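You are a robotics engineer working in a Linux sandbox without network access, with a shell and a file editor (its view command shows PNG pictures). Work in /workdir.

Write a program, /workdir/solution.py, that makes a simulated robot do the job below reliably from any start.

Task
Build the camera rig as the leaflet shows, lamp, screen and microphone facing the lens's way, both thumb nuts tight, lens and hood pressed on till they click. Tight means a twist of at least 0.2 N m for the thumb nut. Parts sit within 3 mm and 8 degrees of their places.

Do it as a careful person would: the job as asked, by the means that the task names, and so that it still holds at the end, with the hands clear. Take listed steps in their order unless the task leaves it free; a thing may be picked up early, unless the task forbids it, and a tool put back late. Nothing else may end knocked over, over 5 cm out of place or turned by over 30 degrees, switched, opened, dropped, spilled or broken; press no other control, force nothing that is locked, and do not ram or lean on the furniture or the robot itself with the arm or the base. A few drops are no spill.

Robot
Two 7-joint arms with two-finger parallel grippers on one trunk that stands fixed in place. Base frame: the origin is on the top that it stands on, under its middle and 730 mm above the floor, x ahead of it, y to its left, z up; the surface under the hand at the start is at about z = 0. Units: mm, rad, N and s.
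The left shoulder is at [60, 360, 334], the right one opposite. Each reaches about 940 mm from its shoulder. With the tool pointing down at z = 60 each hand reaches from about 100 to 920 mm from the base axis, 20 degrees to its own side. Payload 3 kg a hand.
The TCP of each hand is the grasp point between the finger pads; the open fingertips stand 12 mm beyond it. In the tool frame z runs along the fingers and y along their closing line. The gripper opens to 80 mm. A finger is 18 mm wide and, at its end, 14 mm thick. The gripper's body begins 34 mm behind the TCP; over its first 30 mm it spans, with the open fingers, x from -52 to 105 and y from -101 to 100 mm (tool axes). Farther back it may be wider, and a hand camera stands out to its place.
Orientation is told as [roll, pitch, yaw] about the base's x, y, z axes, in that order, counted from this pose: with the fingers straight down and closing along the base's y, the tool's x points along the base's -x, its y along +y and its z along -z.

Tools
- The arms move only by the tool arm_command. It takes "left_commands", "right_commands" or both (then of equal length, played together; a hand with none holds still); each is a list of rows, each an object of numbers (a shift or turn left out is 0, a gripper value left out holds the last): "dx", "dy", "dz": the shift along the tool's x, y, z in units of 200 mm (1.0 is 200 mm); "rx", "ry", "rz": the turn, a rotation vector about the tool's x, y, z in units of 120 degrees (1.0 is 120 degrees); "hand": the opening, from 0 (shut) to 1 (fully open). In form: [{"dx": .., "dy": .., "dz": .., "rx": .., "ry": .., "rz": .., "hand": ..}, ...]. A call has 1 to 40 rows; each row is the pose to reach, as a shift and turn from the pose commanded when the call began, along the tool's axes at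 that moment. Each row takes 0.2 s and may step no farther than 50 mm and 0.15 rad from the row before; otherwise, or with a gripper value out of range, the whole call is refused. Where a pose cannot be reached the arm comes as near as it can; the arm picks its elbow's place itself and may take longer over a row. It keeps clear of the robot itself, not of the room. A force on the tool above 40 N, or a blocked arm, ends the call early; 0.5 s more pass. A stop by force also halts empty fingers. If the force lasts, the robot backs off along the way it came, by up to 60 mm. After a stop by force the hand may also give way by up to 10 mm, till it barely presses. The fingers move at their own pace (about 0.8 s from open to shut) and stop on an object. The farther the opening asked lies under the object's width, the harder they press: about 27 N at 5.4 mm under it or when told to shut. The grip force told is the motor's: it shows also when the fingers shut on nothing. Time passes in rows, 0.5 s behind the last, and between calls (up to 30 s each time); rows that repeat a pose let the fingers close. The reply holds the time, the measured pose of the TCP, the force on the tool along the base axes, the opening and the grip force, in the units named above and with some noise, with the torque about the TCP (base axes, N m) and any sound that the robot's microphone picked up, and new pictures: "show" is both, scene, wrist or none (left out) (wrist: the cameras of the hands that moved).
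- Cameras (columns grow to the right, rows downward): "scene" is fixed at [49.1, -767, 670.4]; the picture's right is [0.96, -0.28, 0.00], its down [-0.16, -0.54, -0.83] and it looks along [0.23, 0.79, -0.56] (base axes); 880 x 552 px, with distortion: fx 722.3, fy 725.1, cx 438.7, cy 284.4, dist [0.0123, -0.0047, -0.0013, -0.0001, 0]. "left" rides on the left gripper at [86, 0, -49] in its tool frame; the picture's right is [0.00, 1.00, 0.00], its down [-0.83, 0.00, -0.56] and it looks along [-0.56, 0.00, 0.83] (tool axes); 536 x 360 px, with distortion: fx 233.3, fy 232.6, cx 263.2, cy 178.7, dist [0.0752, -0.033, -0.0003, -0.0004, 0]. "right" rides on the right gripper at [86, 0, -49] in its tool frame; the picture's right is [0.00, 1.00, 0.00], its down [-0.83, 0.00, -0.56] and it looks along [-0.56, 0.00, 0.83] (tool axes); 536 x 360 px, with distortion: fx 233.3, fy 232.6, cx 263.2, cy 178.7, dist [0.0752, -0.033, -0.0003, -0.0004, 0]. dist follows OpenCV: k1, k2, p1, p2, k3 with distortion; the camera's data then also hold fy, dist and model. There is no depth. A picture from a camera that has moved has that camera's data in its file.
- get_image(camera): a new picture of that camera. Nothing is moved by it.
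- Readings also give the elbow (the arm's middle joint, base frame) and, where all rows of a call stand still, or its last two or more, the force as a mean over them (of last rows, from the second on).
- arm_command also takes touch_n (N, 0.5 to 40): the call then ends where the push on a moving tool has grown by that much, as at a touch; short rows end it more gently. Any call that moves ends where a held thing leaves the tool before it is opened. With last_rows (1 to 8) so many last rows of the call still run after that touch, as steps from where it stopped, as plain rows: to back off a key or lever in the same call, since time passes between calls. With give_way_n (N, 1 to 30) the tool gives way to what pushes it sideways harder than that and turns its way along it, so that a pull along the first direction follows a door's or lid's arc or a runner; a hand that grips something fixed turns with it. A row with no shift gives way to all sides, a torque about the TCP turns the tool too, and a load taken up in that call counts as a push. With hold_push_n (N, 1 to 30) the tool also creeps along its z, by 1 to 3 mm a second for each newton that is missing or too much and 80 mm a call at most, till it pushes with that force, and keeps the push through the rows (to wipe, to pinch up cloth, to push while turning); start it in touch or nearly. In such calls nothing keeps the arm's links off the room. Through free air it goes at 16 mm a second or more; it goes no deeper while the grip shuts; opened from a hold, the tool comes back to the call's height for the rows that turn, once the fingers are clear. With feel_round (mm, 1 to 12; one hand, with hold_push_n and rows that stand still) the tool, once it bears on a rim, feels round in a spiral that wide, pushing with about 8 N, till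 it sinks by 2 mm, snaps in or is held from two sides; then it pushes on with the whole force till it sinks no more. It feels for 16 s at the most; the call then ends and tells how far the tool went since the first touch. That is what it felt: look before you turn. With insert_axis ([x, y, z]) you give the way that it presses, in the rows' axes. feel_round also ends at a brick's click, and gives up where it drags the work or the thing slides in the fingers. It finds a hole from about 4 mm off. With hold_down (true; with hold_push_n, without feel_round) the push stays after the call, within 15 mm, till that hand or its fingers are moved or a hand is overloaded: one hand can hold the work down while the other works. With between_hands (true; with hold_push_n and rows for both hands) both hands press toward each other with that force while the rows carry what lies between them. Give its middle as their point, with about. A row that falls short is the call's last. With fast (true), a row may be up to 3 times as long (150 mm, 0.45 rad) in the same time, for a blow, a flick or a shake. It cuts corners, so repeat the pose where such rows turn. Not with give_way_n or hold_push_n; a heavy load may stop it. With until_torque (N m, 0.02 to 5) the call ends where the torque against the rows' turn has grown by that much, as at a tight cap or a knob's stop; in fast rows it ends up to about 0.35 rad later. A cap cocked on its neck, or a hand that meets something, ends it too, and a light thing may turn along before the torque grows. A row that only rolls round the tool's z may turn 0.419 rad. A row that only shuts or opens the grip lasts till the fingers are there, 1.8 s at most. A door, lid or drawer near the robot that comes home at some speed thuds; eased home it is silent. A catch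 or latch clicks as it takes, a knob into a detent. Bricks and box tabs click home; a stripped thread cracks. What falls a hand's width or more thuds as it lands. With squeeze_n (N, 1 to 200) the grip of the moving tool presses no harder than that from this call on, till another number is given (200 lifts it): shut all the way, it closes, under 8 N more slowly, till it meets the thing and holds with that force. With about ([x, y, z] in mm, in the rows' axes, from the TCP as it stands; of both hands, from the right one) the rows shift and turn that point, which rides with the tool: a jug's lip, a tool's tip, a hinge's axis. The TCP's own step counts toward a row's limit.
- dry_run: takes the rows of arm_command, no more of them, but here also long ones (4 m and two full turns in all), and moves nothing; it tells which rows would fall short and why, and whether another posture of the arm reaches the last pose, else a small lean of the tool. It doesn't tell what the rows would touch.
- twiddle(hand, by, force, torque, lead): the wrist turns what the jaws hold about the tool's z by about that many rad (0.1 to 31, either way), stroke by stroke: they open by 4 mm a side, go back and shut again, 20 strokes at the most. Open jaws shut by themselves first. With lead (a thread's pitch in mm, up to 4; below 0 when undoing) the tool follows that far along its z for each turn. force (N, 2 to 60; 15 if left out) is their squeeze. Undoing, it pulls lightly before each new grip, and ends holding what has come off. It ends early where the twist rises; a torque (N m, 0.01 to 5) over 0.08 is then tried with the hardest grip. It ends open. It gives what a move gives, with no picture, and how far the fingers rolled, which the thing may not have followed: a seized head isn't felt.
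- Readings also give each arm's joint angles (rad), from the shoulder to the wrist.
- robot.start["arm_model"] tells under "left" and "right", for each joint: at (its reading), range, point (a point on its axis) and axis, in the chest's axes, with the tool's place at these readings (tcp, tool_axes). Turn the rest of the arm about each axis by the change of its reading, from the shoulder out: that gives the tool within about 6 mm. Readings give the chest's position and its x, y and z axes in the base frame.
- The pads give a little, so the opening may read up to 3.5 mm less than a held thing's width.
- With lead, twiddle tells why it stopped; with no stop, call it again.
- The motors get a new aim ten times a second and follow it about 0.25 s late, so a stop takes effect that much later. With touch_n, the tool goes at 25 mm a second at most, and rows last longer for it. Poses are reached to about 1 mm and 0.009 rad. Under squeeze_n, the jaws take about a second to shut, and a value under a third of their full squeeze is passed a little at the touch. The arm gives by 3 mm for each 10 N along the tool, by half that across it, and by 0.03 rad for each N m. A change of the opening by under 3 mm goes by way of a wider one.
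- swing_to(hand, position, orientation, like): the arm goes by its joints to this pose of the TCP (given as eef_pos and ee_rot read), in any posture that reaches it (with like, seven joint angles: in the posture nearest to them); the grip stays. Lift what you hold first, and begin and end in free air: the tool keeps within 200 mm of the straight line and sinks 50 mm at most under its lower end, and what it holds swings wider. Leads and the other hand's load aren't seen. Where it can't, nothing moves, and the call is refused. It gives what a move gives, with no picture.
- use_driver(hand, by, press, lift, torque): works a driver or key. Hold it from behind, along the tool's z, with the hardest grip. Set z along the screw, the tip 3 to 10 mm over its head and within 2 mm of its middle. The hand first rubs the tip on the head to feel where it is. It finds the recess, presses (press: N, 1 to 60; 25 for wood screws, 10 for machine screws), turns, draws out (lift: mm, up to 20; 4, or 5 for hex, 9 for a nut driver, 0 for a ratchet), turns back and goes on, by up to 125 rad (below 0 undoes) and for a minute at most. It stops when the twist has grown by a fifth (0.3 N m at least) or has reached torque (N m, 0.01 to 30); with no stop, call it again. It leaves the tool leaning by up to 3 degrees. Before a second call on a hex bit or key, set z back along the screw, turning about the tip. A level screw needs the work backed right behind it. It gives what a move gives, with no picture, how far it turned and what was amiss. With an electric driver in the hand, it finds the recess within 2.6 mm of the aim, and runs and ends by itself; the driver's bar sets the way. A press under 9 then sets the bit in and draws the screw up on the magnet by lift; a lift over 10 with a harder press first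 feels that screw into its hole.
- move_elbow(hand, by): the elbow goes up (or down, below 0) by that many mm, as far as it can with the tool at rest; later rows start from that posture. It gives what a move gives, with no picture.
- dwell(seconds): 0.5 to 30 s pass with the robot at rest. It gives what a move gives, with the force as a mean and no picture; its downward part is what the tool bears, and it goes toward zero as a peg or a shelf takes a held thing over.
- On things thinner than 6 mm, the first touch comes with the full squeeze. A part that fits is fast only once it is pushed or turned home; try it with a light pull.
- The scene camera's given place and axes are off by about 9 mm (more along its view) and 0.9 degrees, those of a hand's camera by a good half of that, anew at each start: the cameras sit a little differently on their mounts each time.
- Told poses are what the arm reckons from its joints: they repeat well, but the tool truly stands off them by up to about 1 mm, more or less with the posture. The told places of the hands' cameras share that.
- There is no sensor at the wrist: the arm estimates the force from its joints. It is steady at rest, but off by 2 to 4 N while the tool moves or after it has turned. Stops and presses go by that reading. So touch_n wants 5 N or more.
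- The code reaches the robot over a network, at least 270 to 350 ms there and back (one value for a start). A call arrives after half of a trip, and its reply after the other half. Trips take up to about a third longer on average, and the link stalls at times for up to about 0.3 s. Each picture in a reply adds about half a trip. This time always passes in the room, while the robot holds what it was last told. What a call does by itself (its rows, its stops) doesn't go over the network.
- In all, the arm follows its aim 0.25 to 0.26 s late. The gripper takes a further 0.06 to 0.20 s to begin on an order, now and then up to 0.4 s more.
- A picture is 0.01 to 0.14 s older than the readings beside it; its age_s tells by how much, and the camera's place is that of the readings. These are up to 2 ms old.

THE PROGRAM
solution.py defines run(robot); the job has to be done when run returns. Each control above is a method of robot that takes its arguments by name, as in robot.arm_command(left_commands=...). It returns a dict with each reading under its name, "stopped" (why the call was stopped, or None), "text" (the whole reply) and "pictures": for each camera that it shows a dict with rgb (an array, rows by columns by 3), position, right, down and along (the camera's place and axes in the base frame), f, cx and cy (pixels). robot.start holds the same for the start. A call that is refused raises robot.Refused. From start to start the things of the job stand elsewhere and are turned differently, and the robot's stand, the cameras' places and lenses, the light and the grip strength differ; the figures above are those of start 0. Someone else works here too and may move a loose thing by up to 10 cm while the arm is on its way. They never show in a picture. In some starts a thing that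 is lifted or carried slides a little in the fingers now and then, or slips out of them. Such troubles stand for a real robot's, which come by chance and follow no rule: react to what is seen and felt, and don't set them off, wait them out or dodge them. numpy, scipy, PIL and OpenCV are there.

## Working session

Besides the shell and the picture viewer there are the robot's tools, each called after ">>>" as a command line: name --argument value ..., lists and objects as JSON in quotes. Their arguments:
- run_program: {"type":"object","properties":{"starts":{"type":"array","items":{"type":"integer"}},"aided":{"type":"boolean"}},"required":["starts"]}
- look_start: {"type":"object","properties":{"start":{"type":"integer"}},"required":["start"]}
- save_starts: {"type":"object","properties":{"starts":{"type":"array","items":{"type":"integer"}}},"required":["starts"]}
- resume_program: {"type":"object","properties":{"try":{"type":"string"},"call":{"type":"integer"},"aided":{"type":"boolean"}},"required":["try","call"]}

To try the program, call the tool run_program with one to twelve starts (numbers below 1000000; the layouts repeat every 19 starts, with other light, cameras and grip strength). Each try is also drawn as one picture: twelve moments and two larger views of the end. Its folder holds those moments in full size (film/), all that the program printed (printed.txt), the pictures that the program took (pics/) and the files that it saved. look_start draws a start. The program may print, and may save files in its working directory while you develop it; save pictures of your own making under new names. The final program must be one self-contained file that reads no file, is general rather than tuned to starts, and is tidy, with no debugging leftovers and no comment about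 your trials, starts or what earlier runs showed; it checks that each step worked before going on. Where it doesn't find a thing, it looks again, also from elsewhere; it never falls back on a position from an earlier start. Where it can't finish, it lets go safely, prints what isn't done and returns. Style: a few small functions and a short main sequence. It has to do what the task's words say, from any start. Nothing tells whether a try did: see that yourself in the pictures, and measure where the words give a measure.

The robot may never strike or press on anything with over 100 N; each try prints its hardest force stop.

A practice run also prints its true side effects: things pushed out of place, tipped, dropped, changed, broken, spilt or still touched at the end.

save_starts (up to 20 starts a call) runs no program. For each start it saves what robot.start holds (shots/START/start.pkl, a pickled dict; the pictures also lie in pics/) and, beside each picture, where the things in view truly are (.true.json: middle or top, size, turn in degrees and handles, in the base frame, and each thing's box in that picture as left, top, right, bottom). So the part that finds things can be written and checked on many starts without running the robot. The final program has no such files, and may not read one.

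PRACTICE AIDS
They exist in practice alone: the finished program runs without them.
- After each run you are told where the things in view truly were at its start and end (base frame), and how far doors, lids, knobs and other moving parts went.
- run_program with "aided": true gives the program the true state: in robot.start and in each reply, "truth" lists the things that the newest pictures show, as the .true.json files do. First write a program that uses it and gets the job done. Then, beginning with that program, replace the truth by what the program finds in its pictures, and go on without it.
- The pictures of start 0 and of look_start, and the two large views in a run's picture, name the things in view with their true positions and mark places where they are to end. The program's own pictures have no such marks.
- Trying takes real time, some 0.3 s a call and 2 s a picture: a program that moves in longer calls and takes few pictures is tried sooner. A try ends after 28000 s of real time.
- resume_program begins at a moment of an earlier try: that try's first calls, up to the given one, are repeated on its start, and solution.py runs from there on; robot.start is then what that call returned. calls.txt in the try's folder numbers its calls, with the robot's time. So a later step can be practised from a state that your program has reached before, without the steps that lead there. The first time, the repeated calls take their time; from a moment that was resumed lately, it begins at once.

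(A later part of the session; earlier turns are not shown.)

```bash
cd /workdir/dev; cat a_geometry.py b_shapes.py c_arm.py
```

```text
import itertools

import cv2
import numpy as np
from scipy import ndimage
from scipy.optimize import least_squares
from scipy.spatial import cKDTree
from scipy.spatial.transform import Rotation

# ---------------------------------------------------------------- poses (4 x 4, mm)

X, Y, Z = np.eye(3)
RNG = np.random.default_rng(0)


class Trouble(Exception):
    """A step did not work out."""


def frame(p=(0, 0, 0), R=np.eye(3)):
    T = np.eye(4)
    T[:3, :3], T[:3, 3] = R, p
    return T


def shift(x=0.0, y=0.0, z=0.0):
    return frame((x, y, z))


def turn(axis, degrees):
    return frame(R=Rotation.from_rotvec(np.radians(degrees) * axis).as_matrix())


def nudge(v):
    """Pose from a shift (mm) and a rotation vector (degrees)."""
    return frame(v[:3], Rotation.from_rotvec(np.radians(v[3:])).as_matrix())


def inv(T):
    return np.linalg.inv(T)


def apply(T, points):
    return points @ np.swapaxes(T[..., :3, :3], -1, -2) + (T[:3, 3] if T.ndim == 2 else T[..., None, :3, 3])


def moved(T, offset):
    T = T.copy()
    T[..., :3, 3] += offset
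    return T


def unit(v):
    return v / np.maximum(np.linalg.norm(v, axis=-1, keepdims=True), 1e-9)


def gap(A, B):
    """Shift (mm) and rotation vector (degrees) from A to B in A's axes."""
    D = inv(A) @ B
    return np.r_[D[:3, 3], np.degrees(Rotation.from_matrix(D[:3, :3]).as_rotvec())]


def heading(T):
    return np.degrees(np.arctan2(T[1, 0], T[0, 0]))


def span(lo, hi, step):
    return np.linspace(lo, hi, int(np.ceil(abs(hi - lo) / step)) + 1)


def grid(*axes):
    return np.stack(np.meshgrid(*axes, indexing='ij'), -1).reshape(-1, len(axes))


TOOL_DOWN = turn(Y, 180)
from a_geometry import *
# ---------------------------------------------------------------- shapes made of blocks and cylinders

# Colours as seen beside the grey table, which counts as (1, 1, 1).
PALETTE = dict(table=(1, 1, 1), black=(.3, .3, .31), hole=(.15, .15, .15), slate=(.48, .5, .55), steel=(1.15, 1.15, 1.17),
               white=(1.35, 1.33, 1.25), beige=(1.25, 1.17, .95), wood=(1.05, .8, .48), gold=(1.05, .78, .15),
               amber=(1.2, .62, .13), red=(1.0, .17, .12), brown=(.65, .35, .25), green=(.15, .6, .28),
               blue=(.2, .48, .95), navy=(.2, .25, .4), leds=(1.2, 1.08, .7), open=(.6, .6, .6))
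COLOURS = np.array(list(PALETTE.values()), np.float32)
UNSURE = [list(PALETTE).index(name) for name in ('steel', 'open')]
EDGE_STEP = 2.0


class Solid:
    """A block (narrower at the top by taper) or an upright cylinder, with softened edges."""

    def __init__(self, place, half, colour, soft, taper=0.0, is_round=False):
        self.place, self.half, self.soft, self.taper, self.is_round = place, np.array(half, float), soft, taper, is_round
        self.colour = list(PALETTE).index(colour)
        slope = taper / (2 * half[2])
        self.normals = unit(np.array([X + slope * Z, -X + slope * Z, Y + slope * Z, -Y + slope * Z, Z, -Z]))
        self.depths = (self.normals * (np.array([X, -X, Y, -Y, Z, -Z]) * self.corner(np.array([1, 1, 0])) + [0, 0, 1] * np.array([[0]] * 4 + [[1], [-1]]) * half[2])).sum(1)

    def corner(self, signs):
        """Points given by shares (-1 to 1) of the half sizes."""
        return signs * (self.half - self.taper * (signs[..., 2:] + 1) / 2 * [1, 1, 0])

    def ring(self, radius, step):
        angle = np.linspace(0, 2 * np.pi, max(12, int(2 * np.pi * radius / step)), endpoint=False)
        return np.c_[np.cos(angle), np.sin(angle), 0 * angle]

    def edges(self):
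        """Rows of: centre of the softened edge, tangent, the two face normals, radius, side (of a cylinder's outline)."""
        rows = []

        def add(points, tangent, a, b, radius, side=0):
            one = np.ones((len(points), 1))
            core = points - (not side) * radius * (a + b) / (1 + (one * a * b).sum(1, keepdims=True))
            R = self.place[:3, :3].T
            rows.append(np.c_[apply(self.place, core), one * tangent @ R, one * a @ R, one * b @ R, one * radius, one * side])

        def shares(length):
            count = int(max(length - 2 * self.soft - 1, 0) / EDGE_STEP + 0.5)
            return ((np.arange(count) + 0.5) / max(count, 1) * 2 - 1)[:, None] * (1 - (2 * self.soft + 1) / length)

        if self.is_round:
            out = self.ring(self.half[0], EDGE_STEP)
            for sign in (1, -1):
                add(out * self.half[0] + sign * self.half[2] * Z, np.cross(Z, out), out, sign * Z, self.soft)
                add(shares(2 * self.half[2]) * self.half[2] * Z, Z, X, Y, self.half[0], sign)
        else:
            faces = np.array([X, -X, Y, -Y, Z, -Z])
            for i, j in itertools.combinations(range(6), 2):
                along = np.abs(np.cross(faces[i], faces[j]))
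                if along.any():
                    points = self.corner(faces[i] + faces[j] + shares(2 * self.half @ along) * along)
                    add(points, unit(np.cross(self.normals[i], self.normals[j])), self.normals[i], self.normals[j], self.soft)
        return np.vstack(rows)

    def skin(self, step):
        """Rows of: surface point, normal, colour."""
        if self.is_round:
            radius, _, height = self.half
            out = self.ring(radius, step)
            sheets = [(out * radius + z * Z, out) for z in span(-height, height, step)]
            sheets += [(self.ring(r, step) * r + sign * height * Z, sign * Z) for r in span(0.5, radius - 0.5, step) for sign in (1, -1)]
        else:
            sheets = [(self.corner(grid(*[span(-1, 1, step / self.half[k]) if k != i // 2 else [1 - 2 * (i % 2)] for k in range(3)])), normal)
                      for i, normal in enumerate(self.normals)]
        return np.vstack([np.c_[apply(self.place, p), np.broadcast_to(n, p.shape) @ self.place[:3, :3].T, np.full(len(p), self.colour)]
                          for p, n in sheets])

    def depth(self, points):
        """About how far the points are outside (below 0: inside)."""
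        p = apply(inv(self.place), points)
        flat = (p @ self.normals.T - self.depths).max(-1)
        return np.maximum(flat, np.hypot(p[..., 0], p[..., 1]) - self.half[0]) if self.is_round else flat


def block(x, y, z, colour, soft=0.3, taper=0.0):
    """A block from its extents, each (low, high) or a half width."""
    lo, hi = np.array([(-e, e) if np.isscalar(e) else e for e in (x, y, z)], float).T
    return Solid(shift(*(lo + hi) / 2), (hi - lo) / 2, colour, soft, taper)


def cylinder(radius, z, colour, soft=0.2, at=np.eye(4)):
    return Solid(at @ shift(z=sum(z) / 2), (radius, radius, (z[1] - z[0]) / 2), colour, soft, is_round=True)


class Shape:
    """A rigid thing: its solids, their edges and points on its surface."""

    def __init__(self, *solids, step=3.0):
        self.solids = solids
        self.edges = np.vstack([s.edges() for s in solids])
        self.local = np.array([inv(s.place) for s in solids])
        self.normals, self.depths = np.array([s.normals for s in solids]), np.array([s.depths for s in solids])
        self.radii = np.array([s.half[0] if s.is_round else 1e4 for s in solids])
        self.colours = np.array([s.colour for s in solids])
        skin = np.vstack([s.skin(step) for s in solids])
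        self.skin = skin[self.depth(skin[:, :3] + 0.05 * skin[:, 3:6]) > 0]
        self.points = self.skin[:, :3]
        self.centre = (self.points.min(0) + self.points.max(0)) / 2
        self.radius = np.linalg.norm(self.points - self.centre, axis=1).max()

    def depth(self, points):
        return np.min([s.depth(points) for s in self.solids], 0)

    def cast(self, origin, rays):
        """Where rays (origin + t * ray) first meet the shape: t (or infinity), the colour and the normal."""
        o = self.local[:, :3, :3] @ origin + self.local[:, :3, 3]
        d = rays @ self.local[:, :3, :3].transpose(0, 2, 1)
        rate = self.normals @ d.transpose(0, 2, 1) + 1e-12
        t = (self.depths - (self.normals @ o[..., None])[..., 0])[..., None] / rate
        entries = np.where(rate < 0, t, -np.inf)
        a, b = d[..., 0] ** 2 + d[..., 1] ** 2 + 1e-12, d[..., 0] * o[:, None, 0] + d[..., 1] * o[:, None, 1]
        square = b * b - a * (o[:, 0] ** 2 + o[:, 1] ** 2 - self.radii ** 2)[:, None]
        root = np.sqrt(np.abs(square))
        wall = (-b - root) / a
        enter, leave = np.maximum(entries.max(1), wall), np.minimum(np.where(rate > 0, t, np.inf).min(1), (root - b) / a)
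        enter[(square < 0) | (enter > leave) | (enter < 0)] = np.inf
        k, n = enter.argmin(0), np.arange(len(rays))
        normal = np.where((enter[k, n] == wall[k, n])[:, None], unit((o[k] + wall[k, n, None] * d[k, n]) * [1, 1, 0]),
                          self.normals[k, entries[k, :, n].argmax(1)])
        return enter[k, n], self.colours[k], (normal[:, None] @ self.local[k, :3, :3])[:, 0]
from a_geometry import *
# ---------------------------------------------------------------- the arm's shape and kinematics


def balls(xs, ys, zs, radius):
    centres = grid(np.atleast_1d(xs), np.atleast_1d(ys), np.atleast_1d(zs))
    return np.c_[centres, np.full(len(centres), radius)]


HAND_BALLS = np.vstack([
    balls((-10, 10), span(-94, 94, 10), -42, 8.5), balls(0, span(-84, 84, 14), (-56, -74), 20),
    balls(0, span(-82, 82, 16), -96, 24), balls(0, 0, (-95, -110), 36), balls(0, 0, (-135, -165), 50),
    balls(0, (-50, -72, -92), -118, 14), balls(45, 45, -135, 32),
    balls(-41, (-7, 7), (-53, -63, -73), 13.5), balls(92, 0, -63, 22),
    *[balls(x, 0, -92 + 0.44 * (x - 30), 8) for x in span(30, 80, 8)]])
FINGER_BALLS = np.vstack([
    balls((-6, 0, 6), (3.5, 10.5), (8.5, 3, -3), 3.7), balls((-5, 0, 5), 13, -10, 5),
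    balls((-5, 5), 16, -17, 6.5), balls((-4, 4), 19, (-25, -32), 8)])


def hand_balls(opening):
    """Spheres (x, y, z, radius) that cover the gripper, in the tool frame."""
    finger = FINGER_BALLS + [0, opening / 2, 0, 0]
    return np.vstack([HAND_BALLS, finger, finger * [1, -1, 1, 1]])


class Chain:
    """Forward and inverse kinematics of one arm, for many postures at once."""

    def __init__(self, start, side):
        model = start['arm_model'][side]
        chest = frame(start['chest position'], np.array(start['chest axes']).T)
        self.at, self.limits = np.array(model['at']), np.array(model['range'])
        self.points = apply(chest, np.array(model['point']))
        self.axes = unit(np.array(model['axis']) @ chest[:3, :3].T)
        self.tool = chest @ frame(model['tcp'], Rotation.from_matrix(np.array(model['tool_axes']).T).as_matrix())
        self.cross = np.array([np.cross(np.eye(3), axis) for axis in self.axes])

    def forward(self, q):
        """Tool poses, joint places and joint axes."""
        R, t, places, axes = np.eye(3)[None].repeat(len(q), 0), np.zeros((len(q), 3)), [], []
        for point, axis, K, angle in zip(self.points, self.axes, self.cross, (q - self.at).T[..., None, None]):
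            places.append(R @ point + t)
            axes.append(R @ axis)
            R = R @ (np.eye(3) + np.sin(angle) * K + (1 - np.cos(angle)) * (K @ K))
            t = places[-1] - R @ point
        T = np.eye(4)[None].repeat(len(q), 0)
        T[:, :3, :3], T[:, :3, 3] = R, t
        return T @ self.tool, np.stack(places, 1), np.stack(axes, 1)

    def slack(self, q):
        return np.minimum(q - self.limits[:, 0], self.limits[:, 1] - q).min(-1)

    def solve(self, goals, q, rounds=12, relax=0.0):
        """Postures near q for the goals, and whether they reach; relax draws them off the joint limits."""
        middle, half = self.limits.mean(1), np.ptp(self.limits, axis=1) / 2
        for left in range(rounds, -1, -1):
            T, places, axes = self.forward(q)
            twist = Rotation.from_matrix(goals[..., :3, :3] @ T[:, :3, :3].transpose(0, 2, 1)).as_rotvec()
            error = np.c_[(goals[..., :3, 3] - T[:, :3, 3]) / 300, twist]
            if not left:
                return q, np.linalg.norm(error, axis=1) < 0.003
            Jt = np.concatenate([np.cross(axes, T[:, None, :3, 3] - places) / 300, axes], 2)
            J = Jt.transpose(0, 2, 1)
            u = (q - middle) / half
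            pull = -relax * (left > 3) * (u ** 7 + [0, 0, 0.4, 0, 0.1, 0, 0] * u)
            rest = error[..., None] - J @ pull[..., None]
            step = (Jt @ np.linalg.solve(J @ Jt + 1e-3 * np.eye(6), rest))[..., 0] + pull
            step /= np.maximum(1, np.abs(step).max(1) / 0.5)[:, None]
            q = np.clip(q + step, self.limits[:, 0] + 0.03, self.limits[:, 1] - 0.03)

    def seeds(self, goals):
        """Elbow-up postures that face the goals: three elbow leans and two wrist turns for each."""
        out = goals[:, :3, 3] - 150 * goals[:, :3, 2] - self.points[0]
        bearing, sign = np.arctan2(out[:, 1], out[:, 0]), self.axes[0, 2]
        yaw = np.arctan2(-goals[:, 0, 1], goals[:, 1, 1])
        roll = (sign * (bearing - yaw) + 0.785 + np.pi) % (2 * np.pi) - np.pi - 0.785
        rolls = (np.clip(roll, -3.4, 1.8), np.clip(roll - 2 * np.pi * np.sign(roll + 0.785), -3.4, 1.8))
        one = np.ones(len(goals))
        return np.stack([np.stack([sign * bearing - lean, -0.2 * one, lean * one, 2.3 * one, 0 * one, one, r], 1)
                         for lean in (0, -0.8, 0.8) for r in rolls], 1)

    def link_balls(self, q):
        """Tool poses and spheres that cover the upper arm, forearm and wrist."""
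        T, P, A = self.forward(q)
        along = unit(P[:, 5] - P[:, 3])
        down = T[:, :3, 2]
        wrist = P[:, 6] - 107 * down
        spheres = [(P[:, 1] + s * (P[:, 2] - P[:, 1]), 68) for s in (0.3, 0.55, 0.8)]
        spheres += [(P[:, 3] + s * A[:, 3], 66) for s in (-55, 0, 55)]
        spheres += [(P[:, 5] - s * np.sign((along * A[:, 4]).sum(1))[:, None] * A[:, 4], 66) for s in (300, 235, 170)]
        spheres += [(P[:, 5] - s * along + t * A[:, 5], 60) for s in (0, 85) for t in (-65, 0, 65)]
        spheres += [(wrist, 56), (wrist - 40 * down, 52)]
        return T, np.stack([np.c_[c, np.full(len(q), r)] for c, r in spheres], 1)

    def trunk_balls(self):
        x, y, top = self.points[0]
        return np.vstack([balls(x, y, top, 132), balls(x, y, (130, 200), 78), balls((x - 70, x - 15), (y - 30, y + 30), 45, 88)])
```

```bash
cd /workdir/dev; cat d_motion.py e_vision.py
```

```text
from c_arm import *
# ---------------------------------------------------------------- obstacles and moving

CAMERA_MOUNT = frame((86, 0, -49), Rotation.from_matrix(np.array([[0, 1, 0], [-0.8274, 0, -0.5617], [-0.5617, 0, 0.8274]]).T).as_matrix())
FAR = 30.0


class Obstacles:
    """Surface points of things, flat bounds (normal, offset) and spheres of the robot."""

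    def __init__(self, points, bounds, spheres):
        self.tree, self.bounds, self.spheres = cKDTree(points, leafsize=32, balanced_tree=False), bounds, spheres

    def room(self, centres, radii):
        """Least gap (FAR at most) between each set of spheres and the things and bounds."""
        gaps = (centres @ self.bounds[:, :3].T - self.bounds[:, 3]).min(-1) - radii
        for pick in (radii < 10, (radii >= 10) & (radii < 40), radii >= 40):
            if pick.any():
                found = self.tree.query(centres[:, pick], distance_upper_bound=radii[pick].max() + FAR)[0]
                gaps[:, pick] = np.minimum(gaps[:, pick], found - radii[pick])
        return np.minimum(gaps.min(1), FAR)

    def hand_room(self, poses, shape):
        return self.room(apply(poses, shape[:, :3]), shape[:, 3])

    def arm_room(self, chain, q, shape):
        """Least gap of hand and links; links and other robot parts get 15 mm of extra berth."""
        T, links = chain.link_balls(q)
        hand = apply(T, shape[:, :3])
        gaps = np.minimum(self.room(hand, shape[:, 3]), self.room(links[..., :3], links[0, :, 3]) - 15)
        coarse = np.concatenate([links[:, 3:], np.c_[hand, np.tile(shape[:, 3:], (len(q), 1, 1))][:, ::5]], 1)
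        for own, others in ((coarse, self.spheres), (coarse[:, 6:], chain.trunk_balls())):
            apart = np.linalg.norm(own[:, :, None, :3] - others[:, :3], axis=-1) - own[:, :, None, 3] - others[:, 3]
            gaps = np.minimum(gaps, apart.min((1, 2)) - 15)
        return gaps


def between(A, B, step, degrees):
    """Poses along the straight way from A (left out) to B."""
    v = gap(A, B)
    n = int(np.ceil(max(np.linalg.norm(v[:3]) / step, np.linalg.norm(v[3:]) / degrees, 1e-6)))
    return [A @ nudge(v * i / n) for i in range(1, n + 1)]


def find_path(chain, start, goal, clear):
    """Postures that lead from start to goal by straight joint moves, all passing clear(); None if there are none."""
    def free(a, b):
        steps = span(0, 1, 0.03 / max(np.abs(b - a).max(), 0.03))
        return all(clear(a + s[:, None] * (b - a)).all() for s in (steps[::4], steps))

    def raised(q, rise):
        up, ok = chain.solve(moved(chain.forward(q[None])[0], rise), q[None])
        return up[0] if ok[0] and free(q, up[0]) else None

    if free(start, goal):
        return [goal]
    trees = [[[start]], [[goal]]]
    for rise in ((0, 0, 60), (0, 0, 140), (-70, 0, 110), (0, 0, 240), (-120, 0, 200)):
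        for near, far in (trees, trees[::-1]):
            up = raised(near[0][0], rise)
            if up is not None:
                near.append([near[0][0], up])
    ways = sorted((a + b[::-1] for a in trees[0] for b in trees[1]), key=lambda w: np.abs(np.diff(w, axis=0)).max(1).sum() + 0.5 * len(w))
    for way in ways:
        joint = 1 if len(way) == 4 or (len(way) == 3 and any(way[1] is a[-1] for a in trees[0])) else 0
        if free(way[joint], way[joint + 1]):
            return way[1:]
    for _ in range(60):
        a, b = (tree[RNG.integers(len(tree))] for tree in trees)
        via = np.clip((a[-1] + b[-1]) / 2 + RNG.normal(0, 0.4, 7) - [0, 0.3, 0, 0, 0, 0, 0], *(chain.limits + [0.1, -0.1]).T)
        if clear(via[None])[0] and free(a[-1], via) and free(via, b[-1]):
            return (a + [via] + b[::-1])[1:]
    return None


class Arm:
    """One arm with its gripper and camera."""

    def __init__(self, robot, side):
        self.robot, self.side, self.chain = robot, side, Chain(robot.start, side)
        self.mount = CAMERA_MOUNT
        self.load = np.zeros((0, 4))
        self.read(robot.start)
        self.aim = self.pose

    def read(self, reply):
        self.reply = reply
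        value = lambda name: np.array(reply[f'{self.side}_{name}'], float)
        self.pose = frame(value('eef_pos'), Rotation.from_euler('xyz', value('ee_rot')).as_matrix()) @ TOOL_DOWN
        self.q, self.force, self.torque = value('joint angles'), value('force'), value('wrist_torque')
        self.opening = float(value('opening'))
        return reply

    def shape(self):
        return np.vstack([hand_balls(self.opening), self.load])

    def spheres(self):
        """Coarse cover of the whole arm, for the other one to avoid."""
        T, links = self.chain.link_balls(self.q[None])
        hand = np.vstack([balls(0, span(-70, 70, 35), -70, 52), balls(0, (-30, 30), -10, 40), balls((-40, 55, 92), 0, -65, 30),
                          balls(0, 0, -135, 70), self.load[::10] + [0, 0, 0, 10]])
        return np.vstack([self.chain.trunk_balls(), links[0], np.c_[apply(T[0], hand[:, :3]), hand[:, 3]]])

    def follow(self, poses, opening=None, **options):
        """Plays the poses as rows of one call."""
        rows = []
        for T in poses:
            v = gap(self.aim, T) / [200, 200, 200, 120, 120, 120]
            rows.append(dict(zip(('dx', 'dy', 'dz', 'rx', 'ry', 'rz'), v.tolist())))
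            if opening is not None:
                rows[-1]['hand'] = float(np.clip(opening / 80, 0, 1))
        reply = self.read(self.robot.arm_command(**{self.side + '_commands': rows}, **options))
        self.aim = self.pose if reply['stopped'] else poses[-1]
        return reply

    def move(self, goal, step=30, **options):
        poses = between(self.aim, goal, step, 7)
        for i in range(0, len(poses), 36):
            reply = self.follow(poses[i:i + 36], **options)
            if reply['stopped']:
                break
        return reply

    def swing(self, q):
        T = self.chain.forward(q[None])[0][0]
        angles = Rotation.from_matrix((T @ TOOL_DOWN)[:3, :3]).as_euler('xyz')
        reply = self.read(self.robot.swing_to(hand=self.side, position=T[:3, 3].tolist(), orientation=angles.tolist(), like=q.tolist()))
        self.aim = self.pose if reply['stopped'] else T
        return reply

    def postures(self, goals, obstacles, shape, margin):
        """For each goal the best clear posture and its cost (infinite where there is none)."""
        seeds = np.concatenate([self.chain.seeds(goals), np.tile(self.q, (len(goals), 1, 1))], 1)
        q, ok = self.chain.solve(np.repeat(goals, seeds.shape[1], 0), seeds.reshape(-1, 7), 18, 0.5)
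        ok &= self.chain.slack(q) > 0.1
        if ok.any():
            ok[ok] = obstacles.arm_room(self.chain, q[ok], shape) > margin
        cost = 0.25 * np.abs(q - self.q).max(1) + 3 * np.maximum(0, 0.5 - self.chain.slack(q)) + 0.3 * np.abs(q[:, 2])
        cost = np.where(ok, cost + np.maximum(0, 0.9 - q[:, 3]), np.inf).reshape(len(goals), -1)
        best = cost.argmin(1)
        return q.reshape(len(goals), -1, 7)[np.arange(len(goals)), best], cost.min(1)

    def travel(self, q, obstacles):
        """Goes to a posture on a clear way; False if there is none."""
        shape = self.shape()
        ends = np.array([self.q, q])
        tight = obstacles.arm_room(self.chain, ends, shape) - 1.5

        def clear(qs):
            apart = np.abs(qs[:, None] - ends).max(2)
            return obstacles.arm_room(self.chain, qs, shape) > np.minimum(14, (tight + 40 * apart).min(1))

        path = find_path(self.chain, self.q, q, clear)
        for waypoint in path or ():
            if self.swing(waypoint)['stopped']:
                raise Trouble(f'the {self.side} arm was stopped on its way')
        return path is not None
from b_shapes import *
from d_motion import *
# ---------------------------------------------------------------- fitting shapes to pictures

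LYING_FREE = np.array([20, 20, 0, 0, 0, 20.0])


class Thing:
    """A shape at a pose."""

    def __init__(self, name, shape, pose):
        self.name, self.shape, self.pose = name, shape, pose

    @property
    def centre(self):
        return apply(self.pose, self.shape.centre)

    def points(self):
        return apply(self.pose, self.shape.points)

    def cast(self, origin, rays):
        t, colour, normal = self.shape.cast(apply(inv(self.pose), origin), rays @ self.pose[:3, :3])
        return t, colour, normal @ self.pose[:3, :3].T


class View:
    """A picture of a hand camera, with its colours scaled so that the table is 1."""

    def __init__(self, picture, arm, hidden=np.zeros((0, 4))):
        self.arm, self.tool, self.opening, self.error = arm, arm.pose, arm.opening, np.eye(4)
        self.focal, self.middle = np.array([picture['f'], picture['fy']]), np.array([picture['cx'], picture['cy']])
        self.k1, self.k2, self.p1, self.p2 = picture['dist'][:4]
        rgb = picture['rgb'].astype(np.float32)
        self.size = np.array(rgb.shape[1::-1])
        self.mask = self.outline_mask(hidden)
        self.image = rgb / table_colour(rgb, self.mask)

    @property
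    def camera(self):
        return self.tool @ self.arm.mount @ self.error

    def pixels(self, c):
        """Pixels of points given in the camera's frame."""
        depth = np.maximum(c[..., 2], 5)
        x, y = np.clip(c[..., 0] / depth, -1.3, 1.3), np.clip(c[..., 1] / depth, -1.0, 1.0)
        r = x * x + y * y
        gain = 1 + r * (self.k1 + self.k2 * r) + 2 * (self.p1 * y + self.p2 * x)
        return np.stack([x * gain + self.p2 * r, y * gain + self.p1 * r], -1) * self.focal + self.middle

    def project(self, points):
        return self.pixels(apply(inv(self.camera), points))

    def outline_mask(self, hidden):
        """Which pixels are free of the fingers and of the hidden spheres."""
        mask = np.ones(self.size[::-1], np.uint8)
        for points in finger_hulls(self.opening):
            cv2.fillConvexPoly(mask, cv2.convexHull(self.pixels(apply(inv(self.arm.mount), points)).astype(np.int32)), 0)
        for centre, radius in zip(apply(inv(self.camera), hidden[:, :3]), hidden[:, 3]):
            rim = centre + radius * unit(grid(*[(-1, -0.4, 0.4, 1)] * 3))
            if rim[:, 2].min() > 5:
                cv2.fillConvexPoly(mask, cv2.convexHull(self.pixels(rim).astype(np.int32)), 0)
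        mask[:3], mask[-3:], mask[:, :3], mask[:, -3:] = 0, 0, 0, 0
        return mask > 0

    def index(self, pixels):
        u = np.clip(np.rint(pixels).astype(int), 0, self.size - 1)
        return u[..., 1], u[..., 0]

    def sample(self, pixels, image=None):
        u = pixels.astype(np.float32)
        return cv2.remap(self.image if image is None else image, u[..., 0], u[..., 1], cv2.INTER_LINEAR, borderMode=cv2.BORDER_REPLICATE)


def finger_hulls(opening):
    pad = grid((-10, 10), (-1, 15.5), (-7, 13))
    shank = np.vstack([grid((-10, 10), (8, 18), (-5,)), grid((-11.5, 11.5), (15, 27.5), (-30,))])
    root = grid((-12, 12), (0, 28), (-27, -40))
    return [(p + [0, opening / 2, 0]) * [1, side, 1] for p in (pad, shank, root) for side in (1, -1)]


def table_colour(rgb, mask):
    """The usual colour of the smooth, grey, bright part of a picture."""
    soft = cv2.GaussianBlur(rgb, (0, 0), 2)
    grey = soft.mean(2)
    rough = cv2.dilate(grey, np.ones((9, 9))) - cv2.erode(grey, np.ones((9, 9)))
    plain = mask & (rough < 0.08 * grey) & (np.ptp(soft, axis=2) < 0.3 * grey)
    plain = plain if plain.sum() > 500 else mask
    return np.median(soft[plain & (grey >= np.percentile(grey[plain], 35))], 0)


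def trace(things, origin, rays):
    """Distance (in ray lengths), colour and normal of what the rays meet first; the table if nothing else."""
    t = np.where(rays[:, 2] < -1e-6, (origin[2] + 1) / np.maximum(-rays[:, 2], 1e-6), 1e3)
    colour, normal, ways = np.zeros(len(rays), int), np.tile(Z, (len(rays), 1)), unit(rays)
    for thing in things:
        near = np.flatnonzero(np.linalg.norm(np.cross(ways, thing.centre - origin), axis=1) < thing.shape.radius + 1)
        if len(near):
            hit = thing.cast(origin, rays[near])
            first = hit[0] < t[near]
            for old, new in zip((t, colour, normal), hit):
                old[near[first]] = new[first]
    return t, colour, normal


def shaded(colour, normal):
    return COLOURS[colour] * (0.68 + 0.32 * np.maximum(normal[:, 2:], -0.5))


def facing_edges(shape, eye):
    """Points (shape's frame) where its edges appear from eye, their tangents, and whether they lie on its outline."""
    core, tangent, a, b, radius, side = np.split(shape.edges, (3, 6, 9, 12, 13), 1)
    sight = unit(eye - core)
    towards = np.c_[(a * sight).sum(1), (b * sight).sum(1)]
    across, middle = unit(np.cross(tangent, sight)), unit(a + b)
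    across *= np.where(side != 0, side, np.sign((across * middle).sum(1, keepdims=True)))
    outline = (towards.min(1) < 0.05) | (side[:, 0] != 0)
    shown = ((towards.max(1) > 0) | (side[:, 0] != 0)) & (np.abs((tangent * sight).sum(1)) < 0.97)
    return core + radius * np.where(outline[:, None], across, middle), tangent, shown


class Match:
    """Where a picture shows the edges of a thing, looked for within reach pixels of where its pose puts them."""

    def __init__(self, view, thing, others, reach, most=400):
        self.view, self.thing = view, thing
        eye = view.camera[:3, 3]
        points, tangent, shown = facing_edges(thing.shape, apply(inv(thing.pose), eye))
        world, tangent = apply(thing.pose, points), tangent @ thing.pose[:3, :3].T
        keep = np.flatnonzero(shown & view.mask[view.index(view.project(world))])
        keep = keep[np.unique(np.linspace(0, len(keep) - 1, min(most, len(keep))).astype(int))]
        rays = world[keep] - eye
        distance = np.linalg.norm(rays, axis=1)
        aside = unit(np.cross(tangent[keep], rays)) * (0.9 * distance / view.focal[0])[:, None]
        t, colour, normal = trace([thing, *others], eye, np.vstack([rays, rays + aside, rays - aside]))
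        t, colour, look = t.reshape(3, -1), colour.reshape(3, -1), shaded(colour, normal).reshape(3, -1, 3)
        step = look[1] - look[2]
        unsure = np.isin(colour[1:], UNSURE).any(0)
        distinct = (colour[1] != colour[2]) | (np.linalg.norm(np.diff(normal.reshape(3, -1, 3)[1:], axis=0)[0], axis=1) > 0.5)
        good = distinct & ((1 - t[0]) * distance < 1.0) & ((1 - t[1:].min(0)) * distance < 12)
        self.index = keep[good]
        self.points, self.step, self.unsure = points[self.index], step[good], unsure[good]
        self.expected = np.clip(np.linalg.norm(self.step, axis=1) / 0.3, 0.3, 1)
        self.pixels = view.project(world[self.index])
        along = unit(view.project(world[self.index] + 0.2 * tangent[self.index]) - self.pixels)
        self.normals = along[:, ::-1] * [-1, 1]
        self.normals *= np.sign(((view.project((world[keep] + aside)[good]) - self.pixels) * self.normals).sum(1))[:, None]
        self.offsets, self.weights = self.search(along, reach) if good.any() else np.zeros((2, 0))
        self.targets = (self.pixels * self.normals).sum(1) + self.offsets

    def search(self, along, reach):
        s = np.arange(-2 * int(reach) - 6, 2 * int(reach) + 7) / 2
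        line = self.pixels[:, None] + s[:, None] * self.normals[:, None]
        profile = sum(self.view.sample(line + k * along[:, None]) for k in (-1, 0, 1)) / 3
        slope = 2 * ndimage.gaussian_filter1d(profile, 1.3, axis=1, order=1)
        strength = np.linalg.norm(slope, axis=2)
        agree = (slope * unit(self.step)[:, None]).sum(2) / (strength + 1e-6)
        sure = (~self.unsure * np.clip(np.linalg.norm(self.step, axis=1) / 0.12, 0, 1))[:, None]
        clarity = strength ** 2 / (strength ** 2 + 0.04 ** 2) * (1 - sure * (1 - np.clip(agree + 0.2, 0, 1)))
        peak = (strength >= np.roll(strength, 1, 1)) & (strength > np.roll(strength, -1, 1)) & (np.abs(s) <= reach)
        k = (peak * clarity * strength ** 0.3 * np.exp(-(s / reach) ** 2)).argmax(1).clip(1, len(s) - 2)
        n = np.arange(len(k))
        before, at, after = strength[n, k - 1], strength[n, k], strength[n, k + 1]
        fine = np.clip((before - after) / np.minimum(2 * (before - 2 * at + after), -1e-9), -0.5, 0.5)
        return s[k] + fine / 2, clarity[n, k] * peak[n, k] * self.expected

    def linear(self):
        """The points, how far (pixels) each is from its edge, and the change of that for a shift of the point."""
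        camera, world = self.view.camera, apply(self.thing.pose, self.points)
        c = apply(inv(camera), world)
        level = (self.view.pixels(c + np.vstack([0 * X, 0.01 * np.eye(3)])[:, None]) * self.normals).sum(2)
        return world, self.targets - level[0], (level[1:] - level[0]).T / 0.01 @ camera[:3, :3].T

    def support(self, tolerance=1.0):
        """How much of the expected edge is there, and how much is expected."""
        return (self.weights * np.exp(-0.5 * (self.linear()[1] / tolerance) ** 2)).sum(), self.expected.sum()


def twist_rows(world, gradient, pivot):
    R = pivot[:3, :3]
    return np.c_[gradient @ R, np.radians(np.cross(world - pivot[:3, 3], gradient) @ R)]


def adjust(matches, freedom, scale, rounds=3):
    """Moves things, camera mounts and single views (the keys of freedom) so that the matched edges fall into place.

    freedom gives the spread (mm, degrees) that each may have about its pivot, as (pivot, spread).
    Returns the remaining spread of each.
    """
    column = {key: 6 * i for i, key in enumerate(freedom)}
    spread = np.concatenate([s for _, s in freedom.values()]) + 1e-6
    for _ in range(rounds):
        H, b = np.diag(spread ** -2.0), np.zeros(len(spread))
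        for match in matches:
            world, miss, gradient = match.linear()
            view, thing = match.view, match.thing
            weight = match.weights / (1 + (miss / scale) ** 2) ** 2 / 0.6 ** 2
            keys = [k for k in (thing, view.arm, view) if k in freedom]
            J = np.hstack([twist_rows(world, gradient, freedom[k][0]) if k is thing else -twist_rows(world, gradient, view.camera) for k in keys])
            at = np.concatenate([column[k] + np.arange(6) for k in keys])
            H[np.ix_(at, at)] += J.T @ (J * weight[:, None])
            b[at] += J.T @ (miss * weight)
        for key in freedom:
            if isinstance(key, View):
                at = column[key] + np.arange(6)
                b[at] -= gap(np.eye(4), key.error) / spread[at] ** 2
        covariance = np.linalg.inv(H)
        for (key, (pivot, _)), step in zip(freedom.items(), (covariance @ b).reshape(-1, 6)):
            if isinstance(key, Thing):
                key.pose = pivot @ nudge(step) @ inv(pivot) @ key.pose
            elif isinstance(key, View):
                key.error = key.error @ nudge(step)
            else:
                key.mount = key.mount @ nudge(step)
    return dict(zip(freedom, np.sqrt(np.diag(covariance)).reshape(-1, 6)))


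def fit(thing, views, others, reaches=(5, 3, 2), spread=LYING_FREE, pivot=None, most=400):
    """Draws a thing's pose onto its edges in the views. Returns the share of its edges that is then borne out."""
    others = [o for o in others if o is not thing]
    for reach in reaches:
        matches = [m for m in (Match(view, thing, others, reach, most) for view in views) if len(m.index)]
        if not matches:
            return 0.0
        adjust(matches, {thing: (frame(thing.centre) if pivot is None else pivot, spread)}, 0.45 * reach)
    found, expected = np.sum([m.support() for m in matches], 0)
    return found / (expected + 5)
```

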